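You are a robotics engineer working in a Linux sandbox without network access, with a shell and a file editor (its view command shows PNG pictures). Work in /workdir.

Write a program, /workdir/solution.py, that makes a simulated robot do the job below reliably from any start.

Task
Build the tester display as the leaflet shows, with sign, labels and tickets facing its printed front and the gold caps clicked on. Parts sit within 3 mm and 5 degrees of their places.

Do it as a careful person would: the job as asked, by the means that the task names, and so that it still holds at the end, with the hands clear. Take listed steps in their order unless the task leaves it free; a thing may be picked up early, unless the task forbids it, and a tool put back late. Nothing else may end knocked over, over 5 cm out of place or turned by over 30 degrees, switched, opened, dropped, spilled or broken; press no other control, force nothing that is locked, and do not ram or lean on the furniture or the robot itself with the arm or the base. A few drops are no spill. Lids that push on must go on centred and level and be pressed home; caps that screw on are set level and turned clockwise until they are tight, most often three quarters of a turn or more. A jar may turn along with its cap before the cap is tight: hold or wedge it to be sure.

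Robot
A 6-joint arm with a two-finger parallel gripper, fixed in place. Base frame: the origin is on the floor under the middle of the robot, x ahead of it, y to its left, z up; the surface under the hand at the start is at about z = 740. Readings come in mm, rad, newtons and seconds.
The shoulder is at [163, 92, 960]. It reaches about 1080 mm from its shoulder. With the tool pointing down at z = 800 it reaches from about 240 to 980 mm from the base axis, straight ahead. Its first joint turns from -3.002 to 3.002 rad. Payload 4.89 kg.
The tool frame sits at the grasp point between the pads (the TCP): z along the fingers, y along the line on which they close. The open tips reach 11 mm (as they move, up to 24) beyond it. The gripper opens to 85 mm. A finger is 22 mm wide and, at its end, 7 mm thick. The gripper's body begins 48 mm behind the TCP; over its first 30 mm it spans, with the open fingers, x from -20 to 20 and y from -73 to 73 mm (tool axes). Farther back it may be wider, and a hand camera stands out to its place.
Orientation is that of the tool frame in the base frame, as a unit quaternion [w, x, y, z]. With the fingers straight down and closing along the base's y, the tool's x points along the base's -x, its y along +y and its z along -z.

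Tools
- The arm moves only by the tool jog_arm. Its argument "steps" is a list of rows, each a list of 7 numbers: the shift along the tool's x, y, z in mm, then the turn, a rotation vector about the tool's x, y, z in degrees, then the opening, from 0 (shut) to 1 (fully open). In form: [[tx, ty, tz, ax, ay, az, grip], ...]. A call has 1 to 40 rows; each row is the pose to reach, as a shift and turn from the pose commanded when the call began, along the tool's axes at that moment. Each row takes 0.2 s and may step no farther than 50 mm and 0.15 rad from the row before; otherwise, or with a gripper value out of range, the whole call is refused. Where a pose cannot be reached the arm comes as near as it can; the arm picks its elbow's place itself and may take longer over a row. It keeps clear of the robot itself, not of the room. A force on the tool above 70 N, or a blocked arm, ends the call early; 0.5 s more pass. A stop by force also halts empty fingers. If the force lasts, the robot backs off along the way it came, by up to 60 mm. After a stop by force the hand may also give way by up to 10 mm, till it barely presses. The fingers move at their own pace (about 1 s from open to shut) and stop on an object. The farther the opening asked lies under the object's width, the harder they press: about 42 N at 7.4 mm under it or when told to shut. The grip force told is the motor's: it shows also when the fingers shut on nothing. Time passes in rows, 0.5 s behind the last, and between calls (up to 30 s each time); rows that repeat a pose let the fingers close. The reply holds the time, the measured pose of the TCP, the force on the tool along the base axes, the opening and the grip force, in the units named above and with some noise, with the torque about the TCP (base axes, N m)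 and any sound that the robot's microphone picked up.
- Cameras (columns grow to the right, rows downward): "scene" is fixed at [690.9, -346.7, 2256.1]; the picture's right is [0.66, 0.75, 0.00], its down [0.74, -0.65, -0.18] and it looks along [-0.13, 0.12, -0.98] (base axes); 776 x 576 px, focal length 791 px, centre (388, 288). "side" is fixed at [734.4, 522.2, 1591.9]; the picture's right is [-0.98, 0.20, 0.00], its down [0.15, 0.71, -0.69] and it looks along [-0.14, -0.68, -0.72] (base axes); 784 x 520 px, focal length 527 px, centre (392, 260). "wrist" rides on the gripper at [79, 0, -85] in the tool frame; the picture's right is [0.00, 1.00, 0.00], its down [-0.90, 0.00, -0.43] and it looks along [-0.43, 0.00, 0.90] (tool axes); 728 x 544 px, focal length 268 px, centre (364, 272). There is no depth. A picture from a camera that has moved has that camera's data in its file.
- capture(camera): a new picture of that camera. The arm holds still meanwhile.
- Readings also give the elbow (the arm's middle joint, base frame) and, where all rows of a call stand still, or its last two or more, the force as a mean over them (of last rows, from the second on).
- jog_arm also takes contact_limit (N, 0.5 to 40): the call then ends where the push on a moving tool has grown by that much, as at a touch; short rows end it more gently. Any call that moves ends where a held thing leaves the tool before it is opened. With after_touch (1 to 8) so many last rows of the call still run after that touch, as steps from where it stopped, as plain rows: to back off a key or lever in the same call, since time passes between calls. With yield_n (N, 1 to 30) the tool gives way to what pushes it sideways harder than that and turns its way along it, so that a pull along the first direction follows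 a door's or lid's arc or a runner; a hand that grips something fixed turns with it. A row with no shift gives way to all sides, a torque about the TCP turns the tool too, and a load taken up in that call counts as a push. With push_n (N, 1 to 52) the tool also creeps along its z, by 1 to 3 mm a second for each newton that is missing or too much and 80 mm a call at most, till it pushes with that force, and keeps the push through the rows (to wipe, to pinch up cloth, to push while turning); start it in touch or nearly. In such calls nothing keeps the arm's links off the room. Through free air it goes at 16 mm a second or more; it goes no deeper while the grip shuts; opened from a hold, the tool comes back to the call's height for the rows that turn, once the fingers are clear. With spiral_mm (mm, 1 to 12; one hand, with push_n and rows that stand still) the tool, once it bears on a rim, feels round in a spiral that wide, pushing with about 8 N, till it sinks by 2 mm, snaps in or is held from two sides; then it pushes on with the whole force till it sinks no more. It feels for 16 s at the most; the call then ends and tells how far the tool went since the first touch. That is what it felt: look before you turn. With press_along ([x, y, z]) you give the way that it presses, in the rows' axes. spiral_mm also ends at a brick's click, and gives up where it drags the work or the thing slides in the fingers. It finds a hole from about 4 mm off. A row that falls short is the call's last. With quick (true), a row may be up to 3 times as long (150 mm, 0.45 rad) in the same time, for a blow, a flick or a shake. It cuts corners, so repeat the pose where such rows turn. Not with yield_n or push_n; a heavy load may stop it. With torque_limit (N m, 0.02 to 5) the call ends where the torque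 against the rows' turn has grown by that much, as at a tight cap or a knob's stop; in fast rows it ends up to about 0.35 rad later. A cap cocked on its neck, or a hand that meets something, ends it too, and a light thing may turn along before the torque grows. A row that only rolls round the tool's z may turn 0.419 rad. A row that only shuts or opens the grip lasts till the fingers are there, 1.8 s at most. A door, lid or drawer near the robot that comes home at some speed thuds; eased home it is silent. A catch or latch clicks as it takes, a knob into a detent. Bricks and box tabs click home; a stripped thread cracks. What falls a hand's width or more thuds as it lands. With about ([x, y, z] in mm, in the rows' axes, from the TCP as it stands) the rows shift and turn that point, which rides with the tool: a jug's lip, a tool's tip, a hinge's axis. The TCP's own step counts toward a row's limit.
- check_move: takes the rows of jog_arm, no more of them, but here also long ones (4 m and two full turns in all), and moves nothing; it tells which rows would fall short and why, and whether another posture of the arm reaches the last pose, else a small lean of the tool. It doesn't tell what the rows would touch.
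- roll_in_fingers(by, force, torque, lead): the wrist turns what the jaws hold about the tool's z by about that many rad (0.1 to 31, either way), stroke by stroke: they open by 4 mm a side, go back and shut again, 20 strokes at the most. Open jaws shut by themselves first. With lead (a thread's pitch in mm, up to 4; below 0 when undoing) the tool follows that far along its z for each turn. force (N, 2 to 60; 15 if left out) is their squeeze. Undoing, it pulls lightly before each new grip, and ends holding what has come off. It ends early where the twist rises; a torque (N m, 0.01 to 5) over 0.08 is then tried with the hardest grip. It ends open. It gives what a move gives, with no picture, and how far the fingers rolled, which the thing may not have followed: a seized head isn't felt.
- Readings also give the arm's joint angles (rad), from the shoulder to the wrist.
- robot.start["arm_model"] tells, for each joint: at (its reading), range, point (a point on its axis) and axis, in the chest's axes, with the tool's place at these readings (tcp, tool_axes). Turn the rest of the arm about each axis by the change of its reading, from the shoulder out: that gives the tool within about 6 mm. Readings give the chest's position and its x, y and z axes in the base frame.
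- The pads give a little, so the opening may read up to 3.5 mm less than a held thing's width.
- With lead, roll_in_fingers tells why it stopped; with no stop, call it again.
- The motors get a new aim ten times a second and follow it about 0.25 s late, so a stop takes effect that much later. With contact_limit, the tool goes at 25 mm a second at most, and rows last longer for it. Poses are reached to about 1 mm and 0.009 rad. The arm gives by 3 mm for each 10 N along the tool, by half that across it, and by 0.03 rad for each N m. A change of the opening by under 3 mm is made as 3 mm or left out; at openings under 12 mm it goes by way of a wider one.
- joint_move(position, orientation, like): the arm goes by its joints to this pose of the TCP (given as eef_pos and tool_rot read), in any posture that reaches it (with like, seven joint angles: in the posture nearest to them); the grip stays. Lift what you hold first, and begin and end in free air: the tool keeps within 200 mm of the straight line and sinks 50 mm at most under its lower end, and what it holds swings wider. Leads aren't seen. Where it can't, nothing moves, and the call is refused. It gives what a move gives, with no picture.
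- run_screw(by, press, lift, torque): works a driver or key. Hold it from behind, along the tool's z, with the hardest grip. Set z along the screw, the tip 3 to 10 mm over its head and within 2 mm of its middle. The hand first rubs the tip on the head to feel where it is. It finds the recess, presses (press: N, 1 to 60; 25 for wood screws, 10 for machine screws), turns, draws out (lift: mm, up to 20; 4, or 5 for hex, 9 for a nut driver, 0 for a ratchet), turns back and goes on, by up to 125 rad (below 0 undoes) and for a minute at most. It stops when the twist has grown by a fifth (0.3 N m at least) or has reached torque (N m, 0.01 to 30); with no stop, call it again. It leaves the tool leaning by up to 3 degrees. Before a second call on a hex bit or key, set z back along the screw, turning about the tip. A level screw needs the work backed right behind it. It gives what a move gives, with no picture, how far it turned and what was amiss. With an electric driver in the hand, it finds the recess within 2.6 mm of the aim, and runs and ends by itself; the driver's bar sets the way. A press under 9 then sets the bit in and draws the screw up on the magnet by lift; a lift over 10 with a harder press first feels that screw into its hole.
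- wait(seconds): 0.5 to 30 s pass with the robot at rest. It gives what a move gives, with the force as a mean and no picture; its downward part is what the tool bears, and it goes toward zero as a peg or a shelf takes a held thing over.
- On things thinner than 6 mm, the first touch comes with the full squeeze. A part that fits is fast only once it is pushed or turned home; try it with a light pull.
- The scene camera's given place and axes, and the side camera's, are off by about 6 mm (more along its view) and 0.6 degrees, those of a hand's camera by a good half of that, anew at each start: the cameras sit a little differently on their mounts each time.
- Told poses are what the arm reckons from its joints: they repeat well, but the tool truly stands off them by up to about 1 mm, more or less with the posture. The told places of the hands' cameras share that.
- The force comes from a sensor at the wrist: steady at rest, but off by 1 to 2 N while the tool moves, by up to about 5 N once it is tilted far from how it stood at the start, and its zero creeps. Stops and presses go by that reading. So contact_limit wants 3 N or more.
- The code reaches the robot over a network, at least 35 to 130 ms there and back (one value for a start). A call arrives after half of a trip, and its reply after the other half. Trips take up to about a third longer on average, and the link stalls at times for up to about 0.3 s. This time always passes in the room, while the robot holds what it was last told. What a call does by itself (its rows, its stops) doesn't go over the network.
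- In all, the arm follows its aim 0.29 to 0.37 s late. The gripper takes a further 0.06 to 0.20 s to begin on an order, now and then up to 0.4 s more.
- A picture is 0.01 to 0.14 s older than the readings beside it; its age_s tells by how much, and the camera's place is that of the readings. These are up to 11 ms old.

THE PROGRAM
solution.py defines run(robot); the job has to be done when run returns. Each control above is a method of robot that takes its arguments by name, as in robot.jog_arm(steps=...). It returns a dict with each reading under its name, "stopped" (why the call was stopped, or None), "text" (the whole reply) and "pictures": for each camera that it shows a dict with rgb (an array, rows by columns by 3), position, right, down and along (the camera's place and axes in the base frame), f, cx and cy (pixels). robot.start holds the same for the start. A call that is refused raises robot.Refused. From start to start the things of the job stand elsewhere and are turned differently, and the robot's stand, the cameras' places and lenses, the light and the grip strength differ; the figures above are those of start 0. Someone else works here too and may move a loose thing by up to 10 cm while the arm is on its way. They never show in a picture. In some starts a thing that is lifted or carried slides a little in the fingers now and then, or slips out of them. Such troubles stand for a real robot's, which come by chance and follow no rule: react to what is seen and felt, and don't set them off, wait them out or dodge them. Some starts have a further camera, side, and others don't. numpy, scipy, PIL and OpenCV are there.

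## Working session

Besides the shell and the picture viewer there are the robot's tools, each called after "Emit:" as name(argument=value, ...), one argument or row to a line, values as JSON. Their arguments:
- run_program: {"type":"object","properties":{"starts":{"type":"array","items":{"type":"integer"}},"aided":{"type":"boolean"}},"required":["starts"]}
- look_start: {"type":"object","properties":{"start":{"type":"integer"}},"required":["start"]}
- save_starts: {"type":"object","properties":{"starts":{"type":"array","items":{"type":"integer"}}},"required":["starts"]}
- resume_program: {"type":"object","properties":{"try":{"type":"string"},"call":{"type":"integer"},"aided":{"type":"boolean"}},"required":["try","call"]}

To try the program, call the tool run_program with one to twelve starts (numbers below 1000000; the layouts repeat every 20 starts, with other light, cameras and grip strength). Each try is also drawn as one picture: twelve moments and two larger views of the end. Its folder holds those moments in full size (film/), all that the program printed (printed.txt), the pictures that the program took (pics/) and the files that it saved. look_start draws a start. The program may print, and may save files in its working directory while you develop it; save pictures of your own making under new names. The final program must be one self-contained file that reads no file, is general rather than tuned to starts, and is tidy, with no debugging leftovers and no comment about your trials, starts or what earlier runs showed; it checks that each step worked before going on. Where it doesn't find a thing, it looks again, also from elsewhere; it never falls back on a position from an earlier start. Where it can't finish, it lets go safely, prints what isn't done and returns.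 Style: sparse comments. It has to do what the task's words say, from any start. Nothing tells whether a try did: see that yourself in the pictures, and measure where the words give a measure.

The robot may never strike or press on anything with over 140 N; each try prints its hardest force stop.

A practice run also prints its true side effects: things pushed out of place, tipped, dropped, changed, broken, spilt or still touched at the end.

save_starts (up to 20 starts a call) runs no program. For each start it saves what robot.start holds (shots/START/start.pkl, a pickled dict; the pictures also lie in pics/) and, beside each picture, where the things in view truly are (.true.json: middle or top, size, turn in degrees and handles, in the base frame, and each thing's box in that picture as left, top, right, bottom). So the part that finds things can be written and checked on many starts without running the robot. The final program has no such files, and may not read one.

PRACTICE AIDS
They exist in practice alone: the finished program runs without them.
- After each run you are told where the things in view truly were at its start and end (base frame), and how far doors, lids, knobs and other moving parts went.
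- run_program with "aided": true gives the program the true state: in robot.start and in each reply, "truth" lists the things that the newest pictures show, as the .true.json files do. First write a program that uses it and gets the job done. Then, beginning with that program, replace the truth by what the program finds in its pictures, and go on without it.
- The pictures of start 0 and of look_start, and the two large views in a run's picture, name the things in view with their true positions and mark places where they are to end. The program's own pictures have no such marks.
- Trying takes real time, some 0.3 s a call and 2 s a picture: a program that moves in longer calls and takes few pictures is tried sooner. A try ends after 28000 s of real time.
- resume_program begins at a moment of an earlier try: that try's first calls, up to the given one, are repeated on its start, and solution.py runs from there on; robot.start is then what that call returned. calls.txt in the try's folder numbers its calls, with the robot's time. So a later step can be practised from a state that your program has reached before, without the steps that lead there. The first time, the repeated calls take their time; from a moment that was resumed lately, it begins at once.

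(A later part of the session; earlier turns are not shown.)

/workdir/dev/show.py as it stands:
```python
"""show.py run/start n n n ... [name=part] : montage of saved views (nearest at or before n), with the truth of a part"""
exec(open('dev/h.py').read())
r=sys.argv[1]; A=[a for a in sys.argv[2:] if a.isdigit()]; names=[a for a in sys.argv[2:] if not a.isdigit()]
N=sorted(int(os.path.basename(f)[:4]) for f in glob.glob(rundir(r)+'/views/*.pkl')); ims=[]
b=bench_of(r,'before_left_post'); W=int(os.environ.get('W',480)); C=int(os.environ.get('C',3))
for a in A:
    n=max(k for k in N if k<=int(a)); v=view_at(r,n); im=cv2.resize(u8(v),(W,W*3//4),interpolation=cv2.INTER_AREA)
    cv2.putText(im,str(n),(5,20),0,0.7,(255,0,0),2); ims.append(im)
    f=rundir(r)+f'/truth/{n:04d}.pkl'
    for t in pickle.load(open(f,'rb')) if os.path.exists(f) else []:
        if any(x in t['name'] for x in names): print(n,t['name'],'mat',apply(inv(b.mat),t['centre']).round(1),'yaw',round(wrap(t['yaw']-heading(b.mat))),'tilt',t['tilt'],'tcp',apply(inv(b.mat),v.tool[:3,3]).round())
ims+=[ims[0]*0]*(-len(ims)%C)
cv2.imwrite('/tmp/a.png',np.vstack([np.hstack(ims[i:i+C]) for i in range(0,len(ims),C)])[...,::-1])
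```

```bash
cd /workdir; cat dev/p3.py
```

```text
# ---------------------------------------------------------------- seeing

class View:
    """A picture with its camera. For the hand camera also the tool's pose and the hand's outline."""

    def __init__(self, picture):
        self.rgb = np.asarray(picture["rgb"], np.float32)
        axes = np.array([picture["right"], picture["down"], picture["along"]], float).T
        self.told = frame(Rotation.from_matrix(axes).as_matrix(), picture["position"])
        self.camera, self.tool, self.blockers = self.told, None, []
        self.focal = picture["f"]
        self.centre = np.array([picture["cx"], picture["cy"]]) - 0.5

    def project(self, points, camera=None):
        camera = self.camera if camera is None else camera
        local = (points - camera[:3, 3]) @ camera[:3, :3]
        return local[..., :2] / np.maximum(local[..., 2:], 1e-3) * self.focal + self.centre

    def shows(self, points, blockers=(), border=4):
        pixels = self.project(points)
        size = np.array(self.rgb.shape[1::-1])
        seen = ((pixels > border) & (pixels < size - border)).all(1)
        for solid in (*self.blockers, *blockers):
            seen &= ~solid.hides(self.camera[:3, 3], points)
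        return seen

    def covered(self, pixels, solids, distance=1500.0):
        """Which pixels look at one of the solids, within a distance."""
        rays = unit(np.c_[(pixels - self.centre) / self.focal, np.ones(len(pixels))])
        ends, hit = apply(self.camera, distance * rays), np.zeros(len(pixels), bool)
        for solid in solids:
            hit |= solid.hides(self.camera[:3, 3], ends)
        return hit

    def sample(self, pixels, image=None):
        image = self.rgb if image is None else image
        flat = np.clip(pixels, -9, 9999).astype(np.float32).reshape(len(pixels), -1, 2)
        values = cv2.remap(image, flat[..., 0], flat[..., 1], cv2.INTER_LINEAR,
                           borderMode=cv2.BORDER_REPLICATE)
        return values.reshape(pixels.shape[:-1] + image.shape[2:])

    def colours(self, points):
        return self.sample(self.project(points))


class Trace:
    """The picture's edges that lie across a shape's outline, within reach pixels of it."""
    STEP = 0.25

    def __init__(self, view, shape, pose, reach, blockers=(), floor=-np.inf):
        points, tangents = shape.outline(apply(inv(pose), view.camera[:3, 3]))
        world = apply(pose, points)
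        pixels = view.project(world)
        along = view.project(apply(pose, points + 0.1 * tangents)) - pixels
        depth = norm(world - view.camera[:3, 3], axis=1)
        keep = view.shows(world, blockers) & (world[:, 2] > floor)
        keep &= norm(along, axis=1) * depth / view.focal > 0.015
        self.view, self.points, self.pixels = view, points[keep], pixels[keep]
        along = unit(along[keep])
        self.normals = np.c_[along[:, 1], -along[:, 0]]
        self.offsets = np.arange(-np.ceil(reach) - 2, np.ceil(reach) + 2.01, self.STEP)
        self.peaks = self.where = np.zeros((0, len(self.offsets)))
        if not keep.any():
            return
        across = self.pixels[:, None] + self.offsets[:, None] * self.normals[:, None]
        profile = sum(view.sample(across + k * along[:, None]) for k in (-1, 0, 1)) / 3
        slope = gaussian_filter1d(profile, 0.6 / self.STEP, axis=1, order=1) / self.STEP
        slope = slope.mean(2) if shape.bright else np.sqrt((slope ** 2).mean(2))
        before, after = np.roll(slope, 1, 1), np.roll(slope, -1, 1)
        level = np.maximum(slope - 1.5, 0)
        self.peaks = np.where((slope > before) & (slope >= after), level / (level + 3), 0)
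        bend = np.minimum(before - 2 * slope + after, -1e-6)
        self.where = self.offsets + self.STEP * np.clip((before - after) / (2 * bend), -1, 1)

    def jacobian(self, pose, axes):
        """Pixels across each edge for one mm or degree of each of the six motions about axes."""
        moved = [axes @ twist(0.05 * e) @ inv(axes) @ pose for e in np.eye(6)]
        return np.stack([((self.view.project(apply(m, self.points)) - self.pixels)
                          * self.normals).sum(1) / 0.05 for m in moved], 1)

    def nearest(self, reach):
        """Offset and strength of the likeliest edge for each sample."""
        score = self.peaks * np.exp(-(self.offsets / reach) ** 2) * (np.abs(self.offsets) < 1.5 * reach)
        rows, best = np.arange(len(score)), score.argmax(1)
        return self.where[rows, best], self.peaks[rows, best] * (score[rows, best] > 0)


def vote(shape, pose, views, span, axes, **hidden):
    """The motion within span that lays most of the outline on edges."""
    span = np.array(span, float)
    rates = [Trace(view, shape, pose, 0, **hidden).jacobian(pose, axes) for view in views]
    if not sum(map(len, rates)):
        return np.zeros(6)
    typical = np.percentile(np.abs(np.vstack(rates)), 85, axis=0)
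    cell = max(0.7, (np.prod((2 * span * typical + 1)[span > 0]) / 12000) ** (1 / (span > 0).sum()))
    steps = [np.linspace(-s, s, 2 * int(np.ceil(s * t / cell)) + 1) for s, t in zip(span, typical)]
    grid = np.array(list(itertools.product(*steps)), np.float32)
    score = np.zeros(len(grid))
    for view, rate in zip(views, rates):
        if len(rate):
            trace = Trace(view, shape, pose, min(90, (np.abs(rate) @ span).max()), **hidden)
            spread = gaussian_filter1d(trace.peaks, cell / Trace.STEP, axis=1).astype(np.float32)
            for row in range(0, len(rate), 1 + len(rate) // 400):
                index = (grid @ rate[row] - trace.offsets[0]) / Trace.STEP + 0.5
                score += spread[row].take(index.astype(int), mode="clip")
    score *= 1 - 0.03 * norm(grid / np.maximum(span, 1e-6), axis=1)
    return grid[score.argmax()].astype(float)


def fit(shape, pose, views, span, loose, axes=None, **hidden):
    """Lays a shape on the pictures. Returns its pose and the share of its outline that is borne out.

    span is how far to search and loose how far to trust each of the six motions about axes.
    """
    own = axes is None
    axes = pose if own else axes
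    start, span, loose = pose, np.array(span, float), np.array(loose, float)
    motion = vote(shape, pose, views, span, axes, **hidden) if span.any() else np.zeros(6)
    stiffness = 1 / np.maximum(loose, 1e-4) ** 2
    share = 0.0
    for reach in (2.5, 2.0, 1.5, 1.2, 1.2):
        here = axes @ twist(motion)
        pose = here @ inv(axes) @ start
        traces = [Trace(view, shape, pose, 1.5 * reach, **hidden) for view in views]
        traces = [trace for trace in traces if len(trace.points)]
        if sum(len(trace.points) for trace in traces) < 12:
            return pose, 0.0
        rate = np.vstack([trace.jacobian(pose, here) for trace in traces])
        offset, strength = np.hstack([trace.nearest(reach) for trace in traces])
        step = np.zeros(6)
        for _ in range(4):
            miss = offset - rate @ step
            weight = strength ** 2 / (1 + (3 * miss / reach) ** 2)
            step = np.linalg.solve(rate.T * weight @ rate + np.diag(stiffness),
                                   rate.T * weight @ offset - stiffness * motion)
        motion = untwist(twist(motion) @ twist(step))
        share = np.mean((np.abs(offset - rate @ step) < 0.8) & (strength > 0.25))
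    return axes @ twist(motion) @ inv(axes) @ start, share


def coloured(rgb, colour):
    """How well white-balanced pixels match a colour, from 0 to 1."""
    hue, tolerance, low, high = COLOURS[colour]
    hsv = cv2.cvtColor(np.float32(rgb).reshape(len(rgb), -1, 3), cv2.COLOR_RGB2HSV).reshape(rgb.shape)
    match = np.clip((tolerance - np.abs(wrap(hsv[..., 0] - hue))) / 4 + 0.5, 0, 1)
    match *= np.clip(np.minimum(hsv[..., 1] - low, high + 0.02 - hsv[..., 1]) / 0.06 + 0.5, 0, 1)
    darkest, brightest = BRIGHTNESS.get(colour, (25, 999))
    return np.float32(match * (hsv[..., 2] > darkest) * (hsv[..., 2] < brightest))


def white_of(view):
    pixels = view.rgb[::4, ::4].reshape(-1, 3)
    level = pixels.min(1)
    low, high = np.percentile(level, [85, 96])
    return np.median(pixels[(level >= low) & (level <= high)], axis=0)


def blur_of(view):
    """The variance of a picture's blur in pixels, by how much smoothing flattens its strongest edges."""
    fine, coarse = (np.hypot(*np.gradient(cv2.GaussianBlur(view.rgb.mean(2), (0, 0), s))) for s in (0.6, 2))
    edges = (coarse > np.percentile(coarse, 98)) & (fine >= 0.9 * cv2.dilate(fine, np.ones((3, 3))))
    ratio = np.median(fine[edges] / coarse[edges]) ** 2
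    return (4 - 0.36 * ratio) / (ratio - 1)


def plan_view(views, images, centre, half, cell):
    """Images laid onto the level plane through the frame centre; NaN where no view shows it."""
    x, y = grid_of(half, cell)
    points = apply(centre, np.stack([x, y, 0 * x], -1))
    total, count = np.zeros(x.shape), np.zeros(x.shape)
    for view, image in zip(views, images):
        seen = view.shows(points.reshape(-1, 3)).reshape(x.shape)
        total += seen * view.sample(view.project(points), image)
        count += seen
    return np.float32(np.where(count > 0, total / np.maximum(count, 1), np.nan))


def matches(plan, pattern, centre, cell, angles, contrast):
    """For each angle the pose at which the pattern fits the plan best, the best first."""
    found = []
    middle = (np.array(plan.shape[::-1]) - 1) / 2
    pattern = np.float32((pattern - pattern.mean()) / pattern.std() / pattern.size)
    rows, columns = pattern.shape
    for angle in angles:
        turning = cv2.getRotationMatrix2D(tuple(middle), float(angle), 1)
        turned = cv2.warpAffine(plan, turning, plan.shape[::-1], borderMode=cv2.BORDER_REPLICATE)
        mean, square = (cv2.blur(a, (columns, rows), anchor=(0, 0))[:1 - rows, :1 - columns]
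                        for a in (turned, turned ** 2))
        score = cv2.matchTemplate(turned, pattern, cv2.TM_CCORR)
        _, best, _, corner = cv2.minMaxLoc(score / np.sqrt(np.abs(square - mean ** 2) + contrast ** 2))
        offset = (corner + (np.array([columns, rows]) - 1) / 2 - middle) * cell
        found.append((best, centre @ turn(z=angle) @ shift(*offset)))
    return sorted(found, key=lambda match: -match[0])


def find_mat(views, around):
    cell, centre = 8.0, shift(*around[:2], TABLE_Z + MAT_THICKNESS)
    masks = []
    for view in views:
        rgb = cv2.GaussianBlur(view.rgb * (235 / white_of(view)), (0, 0), 1.2)
        masks.append(coloured(rgb, "mat") * (np.abs(rgb[..., 2] - 140) < 60))
    plan = np.nan_to_num(plan_view(views, masks, centre, (1150, 1150), cell))
    x, y = grid_of(np.array(MAT_SIZE) / 2 + 50, cell)
    pattern = np.float32((np.abs(x) < MAT_SIZE[0] / 2) & (np.abs(y) < MAT_SIZE[1] / 2))
    score, pose = matches(plan, pattern, centre, cell, range(0, 180, 3), 0.3)[0]
    dbg("mat", score, untwist(pose))  #dbg
    return pose if score > 0.25 else None


def ink_on_paper(view):
    grey, ground = view.rgb.max(2) + 5, cv2.blur(view.rgb, (9, 9))
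    colourless = cv2.dilate(np.ptp(view.rgb, axis=2), np.ones((3, 3))) < 0.15 * ground.max(2)
    light = cv2.erode(ground.min(2), np.ones((5, 5))) > 0.42 * white_of(view).mean()
    return colourless * light * np.clip(0.85 - grey / cv2.morphologyEx(grey, cv2.MORPH_CLOSE, np.ones((7, 7))), 0, 0.3)


def find_leaflet(views, mat):
    """The middle of the leaflet's foot, by its print, or None."""
    cell, centre = 4.0, mat @ shift(0, MAT_SIZE[1] / 2 + 130, -MAT_THICKNESS)
    plan = np.sqrt(np.nan_to_num(plan_view(views, map(ink_on_paper, views), centre, (900, 120), cell)))
    plan = np.pad(plan, ((50, 50), (0, 0)))
    x, y = grid_of((LEAFLET_WIDTH / 2 + 50, 70), cell)
    pattern = np.float32(np.abs(x) < LEAFLET_WIDTH / 2) * ((np.abs(y) < 5) + 0.5 * (y > 35))
    score, pose = matches(plan, pattern, centre, cell, range(-20, 21), 0.1)[0]
    dbg("leaflet", score, untwist(inv(mat) @ pose))  #dbg
    return pose if score > 0.15 else None


def find_plate(shape, views, mat, foot, enough, blockers=()):
    cell, centre = 3.0, raised(mat, foot + shape.height)
    images = [cv2.GaussianBlur(view.rgb.mean(2), (0, 0), 0.8) for view in views]
    plan = plan_view(views, images, centre, (520, 520), cell)
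    plan = np.nan_to_num(plan, nan=float(np.nanmedian(plan)))
    best = None, enough
    for _, pose in matches(plan, shape.drawing(cell), centre, cell, range(0, 360, 3), 12)[:4]:
        found = fit(shape, raised(pose, -shape.height), views, (9, 9, 0, 0, 0, 2.5),
                    (20, 20, 3, 0, 0, 5), blockers=blockers)
        dbg("plate", _, untwist(inv(mat) @ found[0]), found[1])  #dbg
        best = max(best, found, key=lambda f: f[1])
    return best[0]


def colour_peaks(kind, colour, views, mat):
    """Poses at which the kind's core shows the colour from all views, the best first."""
    cell, height = 3.0, RACK_FLOOR if kind.rack else 0.0
    x, y = grid_of(np.array(MAT_SIZE) / 2 + (40, 75), cell)
    images = [cv2.GaussianBlur(coloured(cv2.GaussianBlur(view.rgb, (0, 0), 0.8), colour), (0, 0), 0.8)
              for view in views]
    total, count = np.zeros(x.shape), np.zeros(x.shape)
    core = kind.core
    floor = apply(mat, np.stack([x, y, 0 * x + height], -1))
    for view, image in zip(views, images):
        middle = floor + core[:, 2].mean() * UP
        steep = unit(view.camera[:3, 3] - middle)[..., 2] ** 2
        weight = steep * view.shows(middle.reshape(-1, 3)).reshape(x.shape)
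        for point in core:
            total += weight * view.sample(view.project(floor + mat[:3, :3] @ point), image)
        count += weight * len(core)
    score = cv2.GaussianBlur(total / np.maximum(count, 0.3 * len(core)), (0, 0), 1)
    score -= cv2.GaussianBlur(score, (0, 0), 9, borderType=cv2.BORDER_REPLICATE)
    rows, columns = np.nonzero((score == maximum_filter(score, 11)) & (score > 0.12))
    peaks = sorted(zip(rows, columns), key=lambda peak: -score[peak])
    return [mat @ shift(x[peak], y[peak], height) for peak in peaks]


def colour_share(part, pose, views, blockers=()):
    """How much of a part's core shows its colour; 1 if none of that is in sight."""
    shares = []
    for view in views if part.kind.core is not None else ():
        points = apply(pose, part.kind.core)
        points = points[view.shows(points, blockers)]
        if len(points) > 2:
            shares.append(sum(coloured(view.colours(points), colour) for colour in part.own_colours).mean())
    return np.mean(shares) if shares else 1.0


def evidence(view, colour, alike):
    """1 where a picture shows a colour, 0 where that may be one of the alike things or it is dark, else -1."""
    rgb = cv2.GaussianBlur(view.rgb, (0, 0), 0.7)
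    image = coloured(rgb, "dark") - 1
    if colour in ("steel", "mirror"):
        image = np.maximum(image, coloured(rgb, "mat") * (colour == "mirror") - 1)
        rgb, colour = rgb * (245 / white_of(view).mean()), "steel"
    rows, columns = np.nonzero(coloured(rgb, colour) > 0.5)
    image[rows, columns] = ~view.covered(np.c_[columns, rows], alike + view.blockers)
    return cv2.morphologyEx(image, cv2.MORPH_CLOSE, np.ones((5, 5)))


def edge_field(view):
    """The direction of a picture's edges as cosine and sine of twice their angle, shorter where they are faint."""
    rgb = cv2.GaussianBlur(np.sqrt(view.rgb + 5), (0, 0), 0.7)
    dy, dx = np.gradient(rgb, axis=(0, 1))
    field = cv2.GaussianBlur(np.dstack([(dy ** 2 - dx ** 2).sum(2), -2 * (dx * dy).sum(2)]), (0, 0), 0.8)
    return cv2.GaussianBlur(field / (norm(field, axis=2, keepdims=True) + 0.15), (0, 0), 1.0)


def blobs(shape, views, images, mat, hiding, floors, near):
    """The places just over the floors where the images show a colour from all sides, the likeliest first."""
    steps = np.arange(-520.0, 520, 5), np.arange(-220.0, 380, 5), np.arange(-7.0, 130, 5)
    grid = apply(mat, np.stack(np.meshgrid(*steps, indexing="ij"), -1))
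    shown = np.array([view.sample(view.project(grid), image) for view, image in zip(views, images)])
    likely = (shown > 0.5).sum(0) > 1
    if not likely.any():
        return []
    heights = np.min([solid.distance(grid[likely]) for solid in floors], axis=0)
    share, shown = np.zeros(likely.shape, np.float32), shown[:, likely]
    seen = np.array([view.shows(grid[likely], hiding) for view in views]) * np.abs(shown)
    share[likely] = (seen * (shown > 0)).sum(0) / (seen.sum(0) + 0.4) * (heights < min(shape.height, 33))
    labels, _ = label(maximum_filter(share, 3) > 0.68)
    labels, weights, points = labels[share > 0.68], share[share > 0.68] ** 3, grid[share > 0.68]
    found = []
    for number in np.unique(labels):
        inside = labels == number
        middle = np.average(points[inside], axis=0, weights=weights[inside])
        size = min(weights[inside].sum() / shape.radius, 1.5)
        found.append((size / (1 + norm((middle - near)[:2]) / 150), middle))
    dbg("blobs", [(worth, apply(inv(mat), middle).round()) for worth, middle in sorted(found, key=lambda blob: -blob[0])[:4]])  #dbg
    return [middle for _, middle in sorted(found, key=lambda blob: -blob[0])]


class Likeness:
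    """Scores many poses of a part at once, by the colours and edges that some views show around a point."""

    def __init__(self, part, views, alike, things, around, floor):
        self.shape, self.views, self.around, self.floor = part.kind.shape, views, around, floor
        self.rng = np.random.default_rng(0)
        points, self.normals = self.shape.patches(1200, self.rng)
        self.paint = np.zeros(len(points), int)
        for colour, solid in part.kind.prints:
            self.paint[solid.distance(points) < 0] = part.colours.index(colour)
        edges = self.rng.permutation(self.shape.edges)[:70]
        self.points, self.edges = points - self.shape.middle, edges - np.r_[self.shape.middle, np.zeros(9)]
        self.images, self.fields = [], []
        for view in views:
            pixels = np.indices(view.rgb.shape[:2])[::-1, 2::4, 2::4]
            hidden = view.covered(pixels.reshape(2, -1).T, things + view.blockers,
                                  norm(view.camera[:3, 3] - around) - 0.3 * self.shape.radius)
            hidden = cv2.resize(np.float32(hidden).reshape(pixels.shape[1:]), view.rgb.shape[1::-1])[..., None]
            hidden[[0, -1]] = hidden[:, [0, -1]] = 1
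            image = np.dstack([evidence(view, colour, alike[colour]) for colour in part.colours])
            image = cv2.GaussianBlur(image, (0, 0), 1.2).reshape(image.shape)
            self.images.append(image * (1 - hidden * (image < 0)))
            self.images[-1][[0, -1]] = self.images[-1][:, [0, -1]] = 0
            self.fields.append(edge_field(view) * (1 - hidden))

    def colours(self, turns, places, count=150):
        """About the share of its silhouette that lies on its colours, less the share that lies on others."""
        points, normals, paint = self.points[:count], self.normals[:count], self.paint[:count]
        world, total = points @ turns.swapaxes(1, 2) + places[:, None], 0
        for view, image in zip(self.views, self.images):
            square = np.maximum(unit(view.camera[:3, 3] - self.around) @ turns @ normals.T, 0)
            total += (square * view.sample(view.project(world), image)[:, np.arange(len(paint)), paint]).mean(1)
        return 4 * total / len(self.views)

    def outline(self, turns, places):
        world, total = self.edges[:, :3] @ turns.swapaxes(1, 2) + places[:, None], 0
        further = world + self.edges[:, 3:6] @ turns.swapaxes(1, 2)
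        for view, field in zip(self.views, self.fields):
            sight = unit(view.camera[:3, 3] - self.around) @ turns
            facing = np.maximum(sight @ self.edges[:, 6:9].T, sight @ self.edges[:, 9:].T) > 0
            pixels = view.project(world)
            dx, dy = np.moveaxis(unit(view.project(further) - pixels), 2, 0)
            cosine, sine = np.moveaxis(view.sample(pixels, field), 2, 0)
            total += (facing * (cosine * (dx ** 2 - dy ** 2) + 2 * sine * dx * dy - 0.4)).mean(1)
        return total / len(self.views)

    def whole(self, turns, places):
        return self.colours(turns, places) + self.outline(turns, places)

    def climb(self, score, poses, sizes, tipping, tries=10):
        """Improves poses by random changes of shrinking sizes. Returns them with their scores, the best first."""
        turns, places = poses[:, :3, :3], poses[:, :3, 3]
        for size in sizes:
            change = self.rng.normal(0, size, (len(turns), tries, 6)) * (np.arange(tries) > 0)[:, None]
            change = change.reshape(-1, 6) * (tipping, tipping, 1, 1, 1, 1)
            turns = Rotation.from_rotvec(0.45 * change[:, :3]).as_matrix() @ turns.repeat(tries, 0)
            places = places.repeat(tries, 0) + (3 + 0.2 * self.shape.radius) * change[:, 3:]
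            places[:, 2] = np.maximum(places[:, 2], self.floor - (turns[:, 2] @ self.points[:150].T).min(1))
            scores = score(turns, places).reshape(-1, tries)
            best = tries * np.arange(len(scores)) + scores.argmax(1)
            turns, places, scores = turns[best], places[best], scores.max(1)
        order = np.argsort(-scores)
        return np.array(list(map(frame, turns[order], places[order]))), scores[order]

    def likely_poses(self, twins, tipping, count=120):
        """A few unlike poses that suit the views: level ones or, with tipping, any."""
        turns = Rotation.random(count, random_state=self.rng)
        if not tipping:
            turns = Rotation.from_rotvec(self.rng.uniform(-np.pi, np.pi, (count, 1)) * UP)
            turns *= Rotation.create_group("O")[np.arange(count) % 24]
        places = self.around + self.rng.normal(0, 0.25 * self.shape.radius, (count, 3))
        fresh = np.array(list(map(frame, turns.as_matrix(), places)))
        poses, _ = self.climb(self.colours, fresh, np.geomspace(1, 0.1, 14), tipping)
        fresh[:, :3, 3] = poses[0, :3, 3]
        twins = shift(*-self.shape.middle) @ twins @ shift(*self.shape.middle)
        poses = poses[:count // 2].repeat(2, 0) @ twins[np.arange(count) % len(twins)]
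        poses, _ = self.climb(self.whole, np.vstack([poses, fresh]), np.geomspace(0.4, 0.08, 7), tipping)
        poses, scores = self.climb(self.whole, poses[:count // 4], np.geomspace(0.15, 0.01, 14), tipping)
        found = []
        for pose in poses[scores > max(0.75 * scores[0], 0.1)]:
            apart = [self.shape.distance(apply(inv(other) @ pose, self.points)).max() for other in found]
            if len(found) < max(2, 5 / len(twins)) and min(apart, default=99) > 1 + self.shape.radius / 25:
                found.append(pose @ shift(*-self.shape.middle))
                dbg("  likely", tipping, self.whole(pose[None, :3, :3], pose[None, :3, 3]), tilt(pose), pose[:3, 3], level=2)  #dbg
        return found


def marks(part, pose, views, blockers=()):
    """Above zero if a part's groove, mouth or print shows where the pose has it, below if it doesn't."""
    if part.kind is POST:
        points, normal = spots([10], (-6, 0, 6), POST_TOP - np.arange(10, GROOVE - 8, 3)), (1, 0, 0)
    elif part.kind in (POT, CUP):
        points, normal = spots(*[np.linspace(-10, 10, 30)] * 2, [part.kind.shape.height]), UP
    elif part.kind is TICKET:
        points, normal = spots(np.linspace(-14, 14, 50), [-1.5], np.linspace(16, 21, 8)), (0, -1, 0)
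    elif part.kind is SIGN:
        points, normal = spots(np.linspace(-70, 70, 70), [-1.5], np.linspace(25, 70, 22)), (0, -1, 0)
    else:
        return 0.0
    points, found = apply(pose, points), []
    for view in views:
        sight = view.camera[:3, 3] - points.mean(0)
        square = unit(sight) @ pose[:3, :3] @ normal
        seen = view.shows(points, blockers)
        if square > 0.3 and seen.mean() > (0.5 if part.kind in (SIGN, TICKET) else 0.999):
            rgb = view.colours(points[seen])
            if part.kind is POST:
                one, middle, other = rgb.reshape(3, -1).mean(1)
                contrast = np.log((one + other + 2) / (2 * middle + 2))
            elif part.kind is CUP:
                contrast = 0.5 - np.median(rgb) / white_of(view).mean()
            else:
                contrast = np.ptp(np.percentile(rgb.min(1) / (rgb.max(1) + 5), [25, 95]))
            found.append((contrast if part.kind is CUP else square / norm(sight), contrast))
    return max(found)[1] - 0.13 if found else 0.0


def label_turn(pose, views, blockers=()):
    """By how much a tester's label is turned off the front of pose."""
    angles = np.arange(-180.0, 180.0)
    out = np.c_[np.sin(np.radians(angles)), -np.cos(np.radians(angles)), 0 * angles]
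    points = apply(pose, 15 * out[:, None] + LABEL_HEIGHTS[:, None] * UP)
    evidence, looked, rise = np.zeros((3, 360))
    for view in views:
        sight = apply(inv(pose), view.camera[:3, 3]) - 15 * out - 37 * UP
        square = (unit(sight) * out).sum(1)
        seen = view.shows(points.reshape(-1, 3), blockers).reshape(360, -1)
        good = (square > np.maximum(0.1, 0.35 * norm(unit(sight)[:, :2], axis=1))) & (seen.sum(1) >= 6)
        if good.any():
            rgb = view.colours(points)
            pale = rgb.min(2) / np.maximum(rgb.max(2), 1)
            level = np.nanpercentile(np.where(seen, pale, np.nan)[good], 65, axis=1)
            evidence[good] += np.clip((level - 0.68) / 0.15, -1, 1)
            looked += good
            slope = gaussian_filter1d(pale, 1.5, axis=0, order=1, mode="wrap")
            rise += good * (slope * seen).mean(1) * square / norm(sight, axis=1)
    window = np.abs(wrap(angles[:, None] - angles)) < LABEL_HALF_ANGLE
    rough = np.argmax(window @ (evidence - 0.02 * gaussian_filter1d(np.float64(looked > 0), 30, mode="wrap")))
    if (window[rough] & (evidence > 0)).sum() < 15:
        return angles[rough] if evidence[np.abs(angles) < 35].sum() < -15 else 0.0
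    near = angles[rough] + np.arange(-14, 14.1, 0.25)
    left, right = (np.interp(near + s * LABEL_HALF_ANGLE, angles, rise, period=360) for s in (-1, 1))
    return wrap(near[gaussian_filter1d(left - right, 6).argmax()])


def drawn(word, width, height, cell):
    image = cv2.putText(np.zeros((200, 600), np.uint8), word, (20, 130), cv2.FONT_HERSHEY_TRIPLEX, 4, 255, 9)
    left, top, columns, rows = cv2.boundingRect(image)
    image = np.float32(image[top:top + rows, left:left + columns][::-1])
    image = cv2.resize(image, (round(width / cell), round(height / cell)), interpolation=cv2.INTER_AREA)
    return cv2.GaussianBlur(np.pad(image, 6), (0, 0), 1.5)


def lettering_turn(part, pose, view):
    """By how much the word on a pot's lid is turned, or None if it doesn't show."""
    cell = 0.3
    x, y = grid_of((19, 19), cell)
    points = apply(pose, np.stack([x, y, 0 * x + part.kind.shape.height], -1))
    inside = np.hypot(x, y) < 17
    if not view.shows(points[inside]).all():
        return None
    rgb = view.colours(points)
    pale = cv2.GaussianBlur(rgb.min(2) / (rgb.max(2) + 5), (0, 0), 0.8)
    ink = inside * cv2.morphologyEx(pale, cv2.MORPH_TOPHAT, np.ones((19, 19)))
    word, angle = drawn(*LID_WORDS[part.colour], cell), 0.0
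    for angles in (np.arange(0, 360, 4), np.arange(-4, 4.1, 0.25)):
        score, match = matches(ink, word, np.eye(4), cell, angle + angles, 0.01)[0]
        angle = heading(match)
    dbg("lettering", angle, score, level=2)  #dbg
    return angle if score > 0.7 else None


def calibrate(views, poses, base):
    """The hand camera's true place against its told one, and the base's pose, from views of it."""
    found = []
    for view, pose in zip(views, poses):
        trace = Trace(view, BASE, pose, 2)
        offset, strength = trace.nearest(1.3)
        good = strength > 0.3
        found.append((trace.points[good], trace.normals[good],
                      (trace.pixels + offset[:, None] * trace.normals)[good]))

    def unpack(x):
        return twist(x[:6]), base @ standing(x[6:9], x[9])

    def misses(x):
        error, pose = unpack(x)
        return np.concatenate([((view.project(apply(pose, points), view.told @ error) - pixels)
                                * normals).sum(1) for view, (points, normals, pixels) in zip(views, found)])

    rough = least_squares(misses, np.zeros(10))
    fine = least_squares(misses, rough.x, loss="cauchy", f_scale=0.4)
    return unpack(fine.x)
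```

```bash
cd /workdir; W=560 C=2 python3 dev/show.py 26/251 16 70 72 76; sed -n 1,274p dev/p5.py
```

```text
# ---------------------------------------------------------------- the bench

TALLEST = 235.0
WRIST_RADIUS = 52.0
SIGHT = np.array([[79.0, 0.0, -85.0], [-0.17, 0.0, 0.985]])


def gap(points, solids, enough):
    """The least distance from the points to the solids, as far as it is under enough."""
    low, high = points.min(0) - enough, points.max(0) + enough
    for solid in solids:
        extent = np.abs(solid.pose[:3, :3]) @ solid.half
        if (solid.pose[:3, 3] + extent > low).all() and (solid.pose[:3, 3] - extent < high).all():
            enough = min(enough, solid.distance(points).min())
    return enough


class Bench:
    """Knows what stands where, and takes the hand and its camera from place to place in between."""

    def __init__(self, robot):
        self.robot, self.arm = robot, Arm(robot)
        self.parts = leaflet()
        self.mat = self.base = self.leaflet = None
        self.surveyed, self.asides = False, itertools.cycle((70, -50, 130))
        self.held = self.hold = None
        self.error, self.mounts = np.eye(4), []
        self.balance = self.sharpening = None
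        self.rng = np.random.default_rng(0)

    def part_of(self, kind):
        return next(part for part in self.parts if part.kind is kind)

    def standing_about(self, *but):
        return [p for p in self.parts if p.pose is not None and p is not self.held and p not in but]

    def things(self, *but):
        solids = [solid for part in self.standing_about(*but) for solid in part.solids()]
        return solids + ([] if self.base is None or BASE in but else [BASE.solids[0].at(self.base)])

    def racks(self):
        return [block(*p.kind.rack[:2], -RACK_FLOOR, p.kind.rack[2] - RACK_FLOOR).at(p.home)
                for p in self.parts if p.home is not None]

    def floors(self):
        return [MAT.solids[0].at(self.mat), block(3000, 3000, -99, -MAT_THICKNESS).at(self.mat)]

    def grounds(self):
        return self.floors() + [BASE.solids[0].at(self.base)]

    def clear_of_ground(self, points):
        """Each point's distance from table, mat and base, with the base's holes left free."""
        on_base = apply(inv(self.base), points)
        base = np.where(BASE.over_holes(on_base), on_base[:, 2] + 18, BASE.distance(on_base))
        return np.min([base] + [solid.distance(points) for solid in self.floors()], axis=0)

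    def cloths(self):
        return [block(300, 500, -MAT_THICKNESS, 25, s * (MAT_SIZE[0] / 2 + 160)).at(self.mat) for s in (-1, 1)]

    def room(self):
        """The wall and the leaning leaflet behind the mat, the cloths beside it, and the robot's stand."""
        foot, width = shift(0, MAT_SIZE[1] / 2 + 30, -MAT_THICKNESS), 1800
        if self.leaflet is not None:
            foot, width = inv(self.mat) @ self.leaflet @ shift(y=-12), LEAFLET_WIDTH + 100
        solids = [block(width, 200, 0, 380, 0, 100).at(foot @ turn(x=-27)),
                  block(3000, 200, -99, 1500, 0, WALL_Y + 100)]
        if not self.surveyed:
            solids.append(block(MAT_SIZE[0] + 40, MAT_SIZE[1] + 40, 0, TALLEST))
        stand = [drum(200, -999, -110).at(shift(*self.arm.shoulder)), drum(120, -110, 90).at(shift(*self.arm.shoulder))]
        cloths = [cloth for cloth in self.cloths()
                  if all(cloth.distance(part.pose[None, :3, 3]) > 8 + 50 * part.fallen for part in self.standing_about())]
        return [solid.at(self.mat) for solid in solids] + cloths + stand

    def obstacles(self, *but):
        return self.room() + self.racks() + self.things(*but)

    def clearance(self, pose, opening, solids, enough, laden=False):
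        points = hand_points(round(opening))
        if laden and self.held:
            points = np.vstack([points, apply(self.hold, self.held.kind.shape.skin)])
        wrist = gap(self.arm.posture(pose).balls, solids, enough + WRIST_RADIUS) - WRIST_RADIUS
        return gap(apply(pose, points), solids, wrist) if wrist > 0 else wrist

    def within_reach(self, pose):
        inward = unit((self.arm.shoulder - pose[:3, 3]) * (1, 1, 0))
        for _ in range(60):
            if self.arm.posture(pose).stretch > 0.965:
                pose = shift(*10 * inward) @ pose
        return pose

    def routes(self, start, goal):
        """Ways from start to goal: straight, over the top, by the front, and then any way round."""
        yield [goal]
        top = max(start[2, 3], goal[2, 3])
        forward = -self.mat[:3, 1]
        options = itertools.product((0, 30, 70, 120, 180, 250, 330), (0, 50, 90, 150), (0, 50, 150))
        for rise, out, back in sorted(options, key=sum):
            ends = shift(*out * forward) @ start, shift(*back * forward) @ goal
            above = [self.within_reach(raised(pose, top + rise - pose[2, 3])) for pose in ends]
            yield [ends[0], *above, ends[1], goal]
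        rng = np.random.default_rng(0)
        for size in np.linspace(60, 260, 300):
            ends = [raised(pose, rng.choice((0, 25, 60))) for pose in (start, goal)]
            vias = [self.within_reach(shift(*size * rng.uniform((-1, -1, 0), 1)) @ pose) for pose in ends]
            yield [ends[0], *vias, ends[1], goal]

    def travel(self, goal):
        arm, start = self.arm, self.arm.aim
        solids = self.obstacles() + self.floors()
        opening = arm.width if self.held else max(arm.width, arm.opening)
        ends = [(pose[:3, 3], self.clearance(pose, opening, solids, 18, True)) for pose in (start, goal)]
        rooms = {}

        def free(pose, widening):
            key = pose.round(2).tobytes()
            if key not in rooms:
                reached = arm.reaches(pose, 0.01) or norm((pose - start)[:3, 3]) < 40
                rooms[key] = self.clearance(pose, opening, solids, 20, True) if reached else -np.inf
            return rooms[key] >= min(18, *(room - 1.5 + widening * norm(pose[:3, 3] - end)
                                           for end, room in ends))

        for widening, count in ((0.12, 85), (0.04, 85), (0.04, None), (0.0, None)):
            for route in itertools.islice(self.routes(start, goal), count):
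                if all(free(pose, widening) for pose in route):
                    poses = [pose for a, b in zip([start] + route, route)
                             if not np.allclose(a, b, atol=1e-3) for pose in arm.sweep(a, b)]
                    if all(free(pose, widening) for pose in poses):
                        dbg(" travel", widening, count, len(poses), untwist(inv(self.mat) @ goal)[:3], [e[1] for e in ends], level=2)  #dbg
                        return arm.follow(poses)
        raise NoWay("there is no free way for the hand")

    def vantage(self, point, distance, yaw=0.0, lean=0.0):
        """A tool pose from which the camera sees a point well, or None."""
        solids = self.obstacles() + self.floors()
        pose = frame((self.mat @ pointing_down(yaw, lean))[:3, :3])
        pose = shift(*point - apply(pose, SIGHT[0] + distance * SIGHT[1])) @ pose
        for rise in range(0, 200, 20):
            tried = self.within_reach(raised(pose, rise))
            if self.arm.reaches(tried) and self.clearance(tried, self.arm.width, solids, 25, True) >= 22:
                return tried
        return None

    def look(self):
        view = View(self.robot.capture(camera="wrist")["pictures"]["wrist"])
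        if self.balance is None:
            white = white_of(view)
            self.balance, self.sharpening = white.mean() / white, np.clip(2 * blur_of(view) - 0.9, 0, 2)
        detail = view.rgb - cv2.GaussianBlur(view.rgb, (0, 0), 1)
        view.rgb = np.float32(np.maximum(view.rgb + self.sharpening * detail, 0) * self.balance)
        self.mounts.append(untwist(inv(self.arm.pose) @ view.told))
        view.tool = view.told @ inv(twist(np.median(self.mounts, axis=0)))
        view.camera = view.told @ self.error
        view.blockers = [solid.at(view.tool, 0.3) for solid in finger_solids(self.arm.width + 1.2)]
        dbg_view(view)  #dbg
        return view

    def look_from(self, stations):
        views = []
        for station in stations:
            pose = self.vantage(*station)
            if pose is not None:
                with contextlib.suppress(NoWay):
                    self.travel(pose)
                    views.append(self.look())
        return views

    def overview(self, aside=0):
        side = 1 if apply(inv(self.mat), self.arm.aim[:3, 3])[0] > 0 else -1
        there = [(apply(self.mat, (side * x, aside - 40, 0)), 410) for x in (330, 110, -110, -330)]
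        back = [(apply(self.mat, (side * x, aside - 30, 0)), 450, 0, 25) for x in (-270, 0, 270)]
        return self.look_from(there + back)

    def look_round(self, point, distance):
        turns = (-90, 30), (0, 30), (0, -10), (90, 30), (160, 20)
        return self.look_from([(point, distance, *turning) for turning in turns])


class Surveyor(Bench):
    """Finds the mat, the base and the parts, and the hand camera's true place."""

    def find_mat(self):
        for _ in range(4):
            picture = self.robot.capture(camera="scene")["pictures"]["scene"]
            self.mat = find_mat([View(picture)], self.arm.pose[:3, 3])
            if self.mat is not None:
                if self.mat[:3, 1] @ (self.mat[:3, 3] - self.arm.shoulder) < 0:
                    self.mat = self.mat @ turn(z=180)
                return
            inward = unit((self.arm.shoulder - self.arm.aim[:3, 3]) * (1, 1, 0))
            self.arm.glide(shift(*40 * inward + 50 * UP) @ self.arm.aim)
        raise Trouble("the mat isn't to be seen")

    def find_base(self, views):
        """The base's rough pose; views gains closer ones."""
        for _ in range(2):
            base = find_plate(BASE, views, self.mat, BASE_THICKNESS, 0.25)
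            middle = (self.mat if base is None else base)[:3, 3]
            views += self.look_from([(middle, 340, 90), (middle, 340, -90)])
            if base is not None:
                return standing(middle, heading(base))
        raise Trouble("the base isn't to be seen")

    def calibrate(self, views, span):
        fits = [fit(BASE, self.base, [view], (span, span, 0.7 * span, 0, 0, span / 8), (20, 20, 9, 1, 1, 2),
                    blockers=self.things(BASE)) for view in views]
        good = [(view, pose) for view, (pose, share) in zip(views, fits) if share > 0.5]
        dbg("calibration shares", [share for _, share in fits])  #dbg
        if len(good) < 3:
            raise Trouble("the base isn't seen well enough")
        self.error, self.base = calibrate(*zip(*good), self.base)
        dbg("calibration", untwist(self.error), untwist(self.base))  #dbg
        self.mat[2, 3] = self.base[2, 3] - BASE_THICKNESS
        for view in views:
            view.camera = view.told @ self.error

    def survey(self):
        self.surveyed, self.base = False, None
        for part in self.parts:
            part.pose = part.home = None
        self.find_mat()
        views = self.overview()
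        self.base = self.find_base(views)
        self.calibrate(views, 12)
        self.mat, _ = fit(MAT, self.mat, views, (40, 40, 0, 0, 0, 4), (50, 50, 0, 0, 0, 5),
                          blockers=self.things())
        self.leaflet = find_leaflet(views, self.mat)
        order = (SHELF, POST, SIGN, TESTER, SUPPORT, POT, CAP, TICKET, CUP)
        for part in sorted(self.parts, key=lambda p: order.index(p.kind)):
            pose, score = self.locate(part, views)
            part.pose = pose if score > 0.42 else None
        self.surveyed = all(part.pose is not None for part in self.parts if part.kind is POST)
        middle = self.base[:3, 3]
        views += self.look_from([(middle, 200, -90), (middle, 230, 0, 25), (middle, 190, 0, -10),
                                 (middle, 200, 90), (middle, 220, 170, -15)])
        self.calibrate(views, 3)
        for part in self.standing_about():
            part.pose = self.facing(part, self.refit(part, part.pose, views, 2)[0], views)
            if part.kind.rack:
                part.home = standing(part.pose[:3, 3], heading(part.pose))
        self.find_missing(views)
        self.surveyed = True

    def survey_again(self):
        """Looks whether the base and the loose parts are still where they were, and finds them if not."""
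        views = self.overview()
        try:
            self.follow_base(views)
        except Trouble:
            self.move_base(self.find_base(views))
            self.follow_base(views, 6)
        for part in self.standing_about():
            if not part.done:
                pose, score = self.rate(part, part.pose, views, 3)
                dbg("again", part.name, score, level=1 + (score > 0.7))  #dbg
                if score < 0.55 or norm((pose - part.pose)[:3, 3]) > 3:
                    part.lose()
        self.find_missing(views)

    def find_missing(self, views):
        for part in self.parts:
            if part.pose is None:
                part.pose = self.search(part, views)
        if any(part.pose is None for part in self.parts):
            views = views + self.overview(next(self.asides))
            for part in self.parts:
                if part.pose is None:
                    part.pose = self.search(part, views)

    def move_base(self, base):
        for part in self.parts:
            if part.done:
                part.pose = base @ inv(self.base) @ part.pose
        self.base = base
```

View /tmp/a.png

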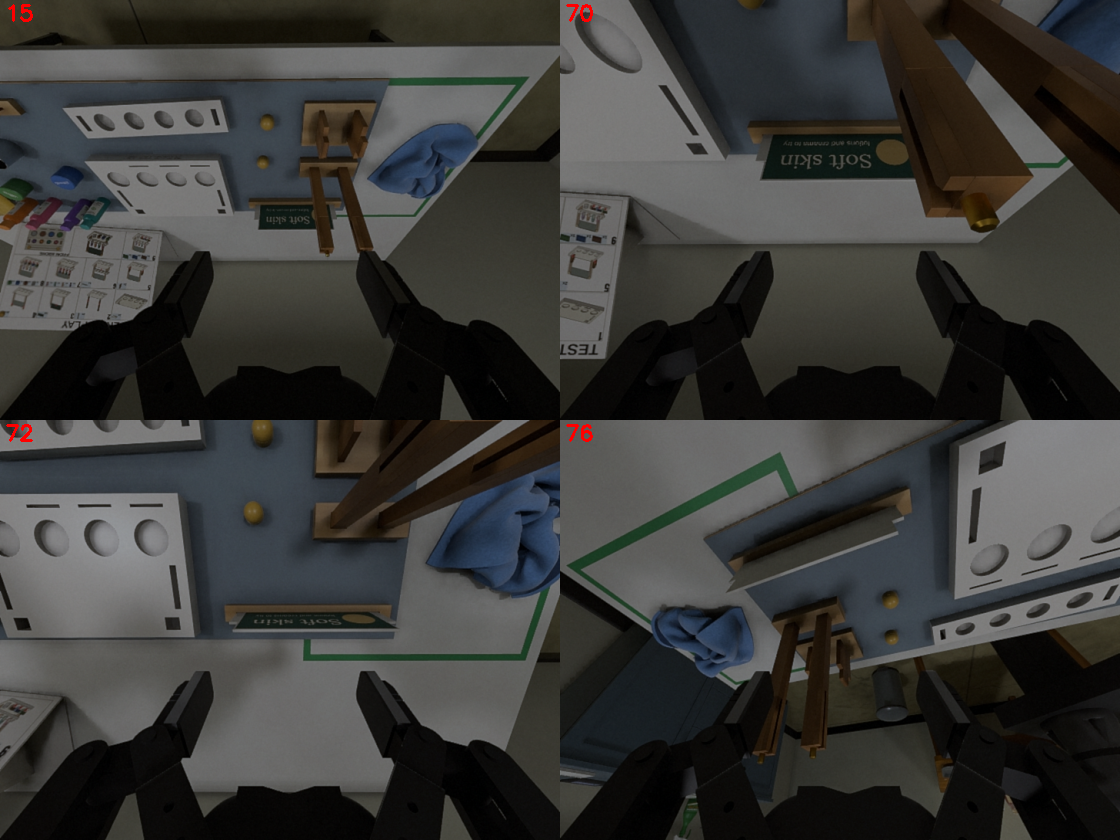

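```bash
cd /workdir; export OMP_NUM_THREADS=1 OPENBLAS_NUM_THREADS=1; sed -n 346,442p dev/p5.py; cat dev/h.py
```

```text
    def alike(self, part):
        """For each of a part's colours the other things that may show it."""
        table = [(3000, 1000, -10, -9, 0, s * (MAT_SIZE[1] / 2 + 498)) for s in (-1, 1)]
        table += [(1000, 3000, -10, -9, s * (MAT_SIZE[0] / 2 + 498)) for s in (-1, 1)]
        small = self.things(part, BASE, self.part_of(SHELF))
        others = {"white": self.things(part) + [block(*piece).at(self.mat) for piece in table],
                  "wood": small + self.racks(), "gold": small + self.cloths()}
        return {colour: [solid.at(np.eye(4), 1) for solid in others.get(colour, small)]
                for colour in part.colours}

    def scrutinise(self, part, views, around):
        """The pose of a part that lies in any way around a point, and how well close views bear it out."""
        kind, about = part.kind, self.things(part) + self.racks()
        under = circle(kind.shape.radius, 0)[:, :3] + around * (1, 1, 0)
        floor = next(z for z in self.mat[2, 3] + np.arange(-10, 30) if self.clear_of_ground(under + z * UP).max() > 0)
        likeness = Likeness(part, views, self.alike(part), about, around, floor - 1)
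        twins = np.array([kind.twin(*twin) for twin in kind.twins])
        swing = 180 / kind.shape.radius
        span = np.array([1.5, 1.5, 1.5 + kind.shape.height / 40, swing, swing, 0 if kind.round else 2])

        def judged(pose, handicap, span):
            pose, share = fit(kind.shape, pose, views, span, 2 * span, pose @ shift(*kind.shape.middle),
                              blockers=about, floor=part.veil(pose))
            skin = apply(pose, kind.shape.skin)
            colours = likeness.colours(pose[None, :3, :3], apply(pose, [kind.shape.middle]), None)[0]
            share += np.clip(marks(part, pose, views, about), -0.1, 0.1)
            dbg("  fit", tilt(pose), share, colours, gap(skin, about + self.floors(), 9), level=2)  #dbg
            rests = gap(skin, about + self.floors(), 9) < 4 and self.clear_of_ground(skin).min() > -3
            return (rests * (share + colours / 2 - handicap), pose,
                    share * min(1.0, (1 if part.at_home(pose) else 0.5) + 1.5 * colours))

        guesses = [(pose, 0.04 * tipping) for tipping in (0, 1) for pose in likeness.likely_poses(twins, tipping)]
        guesses += [] if part.pose is None else [(part.pose, 0)]
        found = [judged(pose @ twin, handicap, span) for (pose, handicap), twin in itertools.product(guesses, twins)]
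        found.sort(key=lambda f: -f[0])
        found += [judged(pose, 0.04, 2.5 * span) for _, pose, share in found[:2] if share < 0.75]
        worth, pose, share = max(found, key=lambda f: f[0], default=(0, None, 0))
        if worth <= 0:
            return None, 0.0
        if tilt(pose) < 3:
            pose = standing(pose[:3, 3], heading(pose))
        dbg("searched", part.name, apply(inv(self.mat) @ pose, kind.shape.middle), tilt(pose), share)  #dbg
        return self.rested(part, self.facing(part, pose, views)), share

    def look_closely(self, part, point):
        views, part.doubted = self.look_round(point, 150 + part.kind.shape.radius), True
        dbg_state(self, "searched " + part.name, middle=point, close=len(views))  #dbg
        return self.scrutinise(part, views, point) if len(views) > 1 else (None, 0.0)

    def whereabouts(self, part, views):
        """Places at which a part's colour shows in views from afar, the likeliest first."""
        alike = self.alike(part)
        hiding = self.grounds() + self.room()
        hiding += [solid.at(np.eye(4), 2) for solid in self.things(part, BASE) + self.racks()]
        floors = self.grounds() + self.racks() + [s for p in self.standing_about() if p.kind is SHELF for s in p.solids()]
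        images = [np.max([evidence(view, colour, alike[colour]) for colour in part.own_colours], axis=0)
                  for view in views]
        near = self.base[:3, 3] if part.last_seen is None else part.last_seen
        return blobs(part.kind.shape, views, images, self.mat, hiding, floors, near)

    def search(self, part, views):
        """The pose of a part that may stand or lie anywhere, or None."""
        upright, score = self.locate(part, views)
        places = self.whereabouts(part, views)[:3]
        if score > 0.42:
            part.pose = upright
            places.insert(0, apply(upright, part.kind.shape.middle))
        if part.last_seen is not None:
            places.append(np.r_[part.last_seen[:2], self.base[2, 3]])
        best = (upright, score - 0.1)
        for i, place in enumerate(places):
            if all(norm(place - other) > 0.6 * part.kind.shape.radius for other in places[:i]):
                best = max(best, self.look_closely(part, place), key=lambda found: found[1])
                if best[1] > 0.66:
                    break
        return best[0] if best[1] > 0.55 else None

    def facing(self, part, pose, views):
        """A part's pose, turned as its groove or its print shows."""
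        kind, others = part.kind, self.things(part)
        if kind is TESTER and tilt(pose) < 20:
            return pose @ turn(z=label_turn(pose, views, others))
        if kind is POT and tilt(pose) < 20:
            for view in sorted(views, key=lambda v: norm(v.camera[:3, 3] - pose[:3, 3])):
                angle = lettering_turn(part, pose, view)
                if angle is not None:
                    return pose @ turn(z=angle)
        if kind.round:
            return pose
        near = [view for view in views if kind is POST or norm(view.camera[:3, 3] - pose[:3, 3]) < 260]
        front, back = (marks(part, pose @ turn(z=spin), near, others) for spin in (0, 180))
        dbg("marks", part.name, front, back, level=1 + (front > back - 0.02))  #dbg
        return pose @ turn(z=180) if back > front + 0.09 else pose


"""offline harness: exec(open('dev/h.py').read())"""
import sys,glob,pickle,os,json,time
sys.path.insert(0,'/workdir/dev')
from mont import mont
exec(''.join(open(f).read() for f in sorted(glob.glob('/workdir/dev/p[1-9].py')))+open('/workdir/dev/tail.py').read())
LEVEL=1
def dbg(*a,level=1):
    if level<=LEVEL: print(' '.join(_fmt(x) for x in a))
def dbg_view(v): pass
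def dbg_state(*a,**k): pass
def rundir(n):
    n,_,s=str(n).partition('/'); return glob.glob(f'/workdir/runs/{int(n):03d}_'+(f'start{s}' if s else '*'))[0]
def load_view(f):
    d=pickle.load(open(f,'rb')); v=View.__new__(View); v.__dict__.update(d); v.rgb=np.float32(v.rgb)
    v.blockers=[Solid(-h,h,r,p) for h,r,p in d['blockers']]; v.n=int(os.path.basename(f)[:4]); return v
def views_of(n,lo=0,hi=9999): return [load_view(f) for f in sorted(glob.glob(rundir(n)+'/views/*.pkl')) if lo<=int(os.path.basename(f)[:4])<=hi]
def view_at(n,k): return load_view(rundir(n)+f'/views/{k:04d}.pkl')
class _R: pass
def bench_of(n,name='survey',k=0):
    d=pickle.load(open(sorted(glob.glob(rundir(n)+f'/states/*{name}*.pkl'))[k],'rb')); r=_R(); r.start=d['start']; r.Refused=KeyError
    b=globals().get('Builder',Bench)(r); _load(b,d); b.P={p.name:p for p in b.parts}; return b
def u8(v): return np.clip(v.rgb,0,255).astype(np.uint8)
def overlay(v,shape,pose,size=70,s=3,**h):
    t=Trace(v,shape,pose,1,**h); H,W=v.rgb.shape[:2]
    if size:
        c=np.median(t.pixels,0).astype(int) if len(t.pixels) else np.array([364,272]); c=np.clip(c,size,[W-size,H-size]); o=c-size
        a=u8(v)[o[1]:o[1]+2*size,o[0]:o[0]+2*size]
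    else: a=u8(v); o=np.zeros(2)
    a=cv2.resize(a,None,fx=s,fy=s,interpolation=cv2.INTER_CUBIC)
    for p in ((t.pixels-o+.5)*s-.5).round().astype(int): cv2.circle(a,tuple(map(int,p)),0 if size else 1,(255,0,0),-1)
    return a
def truth0(s):
    out={}
    for f in glob.glob(f'/workdir/shots/{s%20}/pics/*.true.json'):
        for t in json.load(open(f))['things']: out[(t['name'],tuple(t['centre']))]=t
    return list(out.values())

TN={POST:'grooved post',SIGN:'header sign',SUPPORT:'shelf support',SHELF:'display shelf'}
def tname(p): return TN.get(p.kind) or {TESTER:p.colour+' tester',POT:p.colour+' cream pot',TICKET:p.colour+' name ticket'}.get(p.kind)
def compare(b,T):
    out=[]
    for p in b.parts:
        if p.pose is None: out.append(p.name+' MISSING'); continue
        c=[t for t in T if t['name']==tname(p)]
        if not c: continue
        m=apply(p.pose,(0,0,c[0]['size'][2]/2)); t=min(c,key=lambda t:norm(m-t['centre']))
        e=m-t['centre']; y=wrap(heading(p.pose)-t['yaw'],180 if len(p.kind.spins)==2 else 360)
        out.append(f"{p.name} {norm(e[:2]):.1f}/{e[2]:.1f}/{y:.0f}"+('!!' if norm(e)>2 or abs(y)>3 else ''))
    return '; '.join(out)
```

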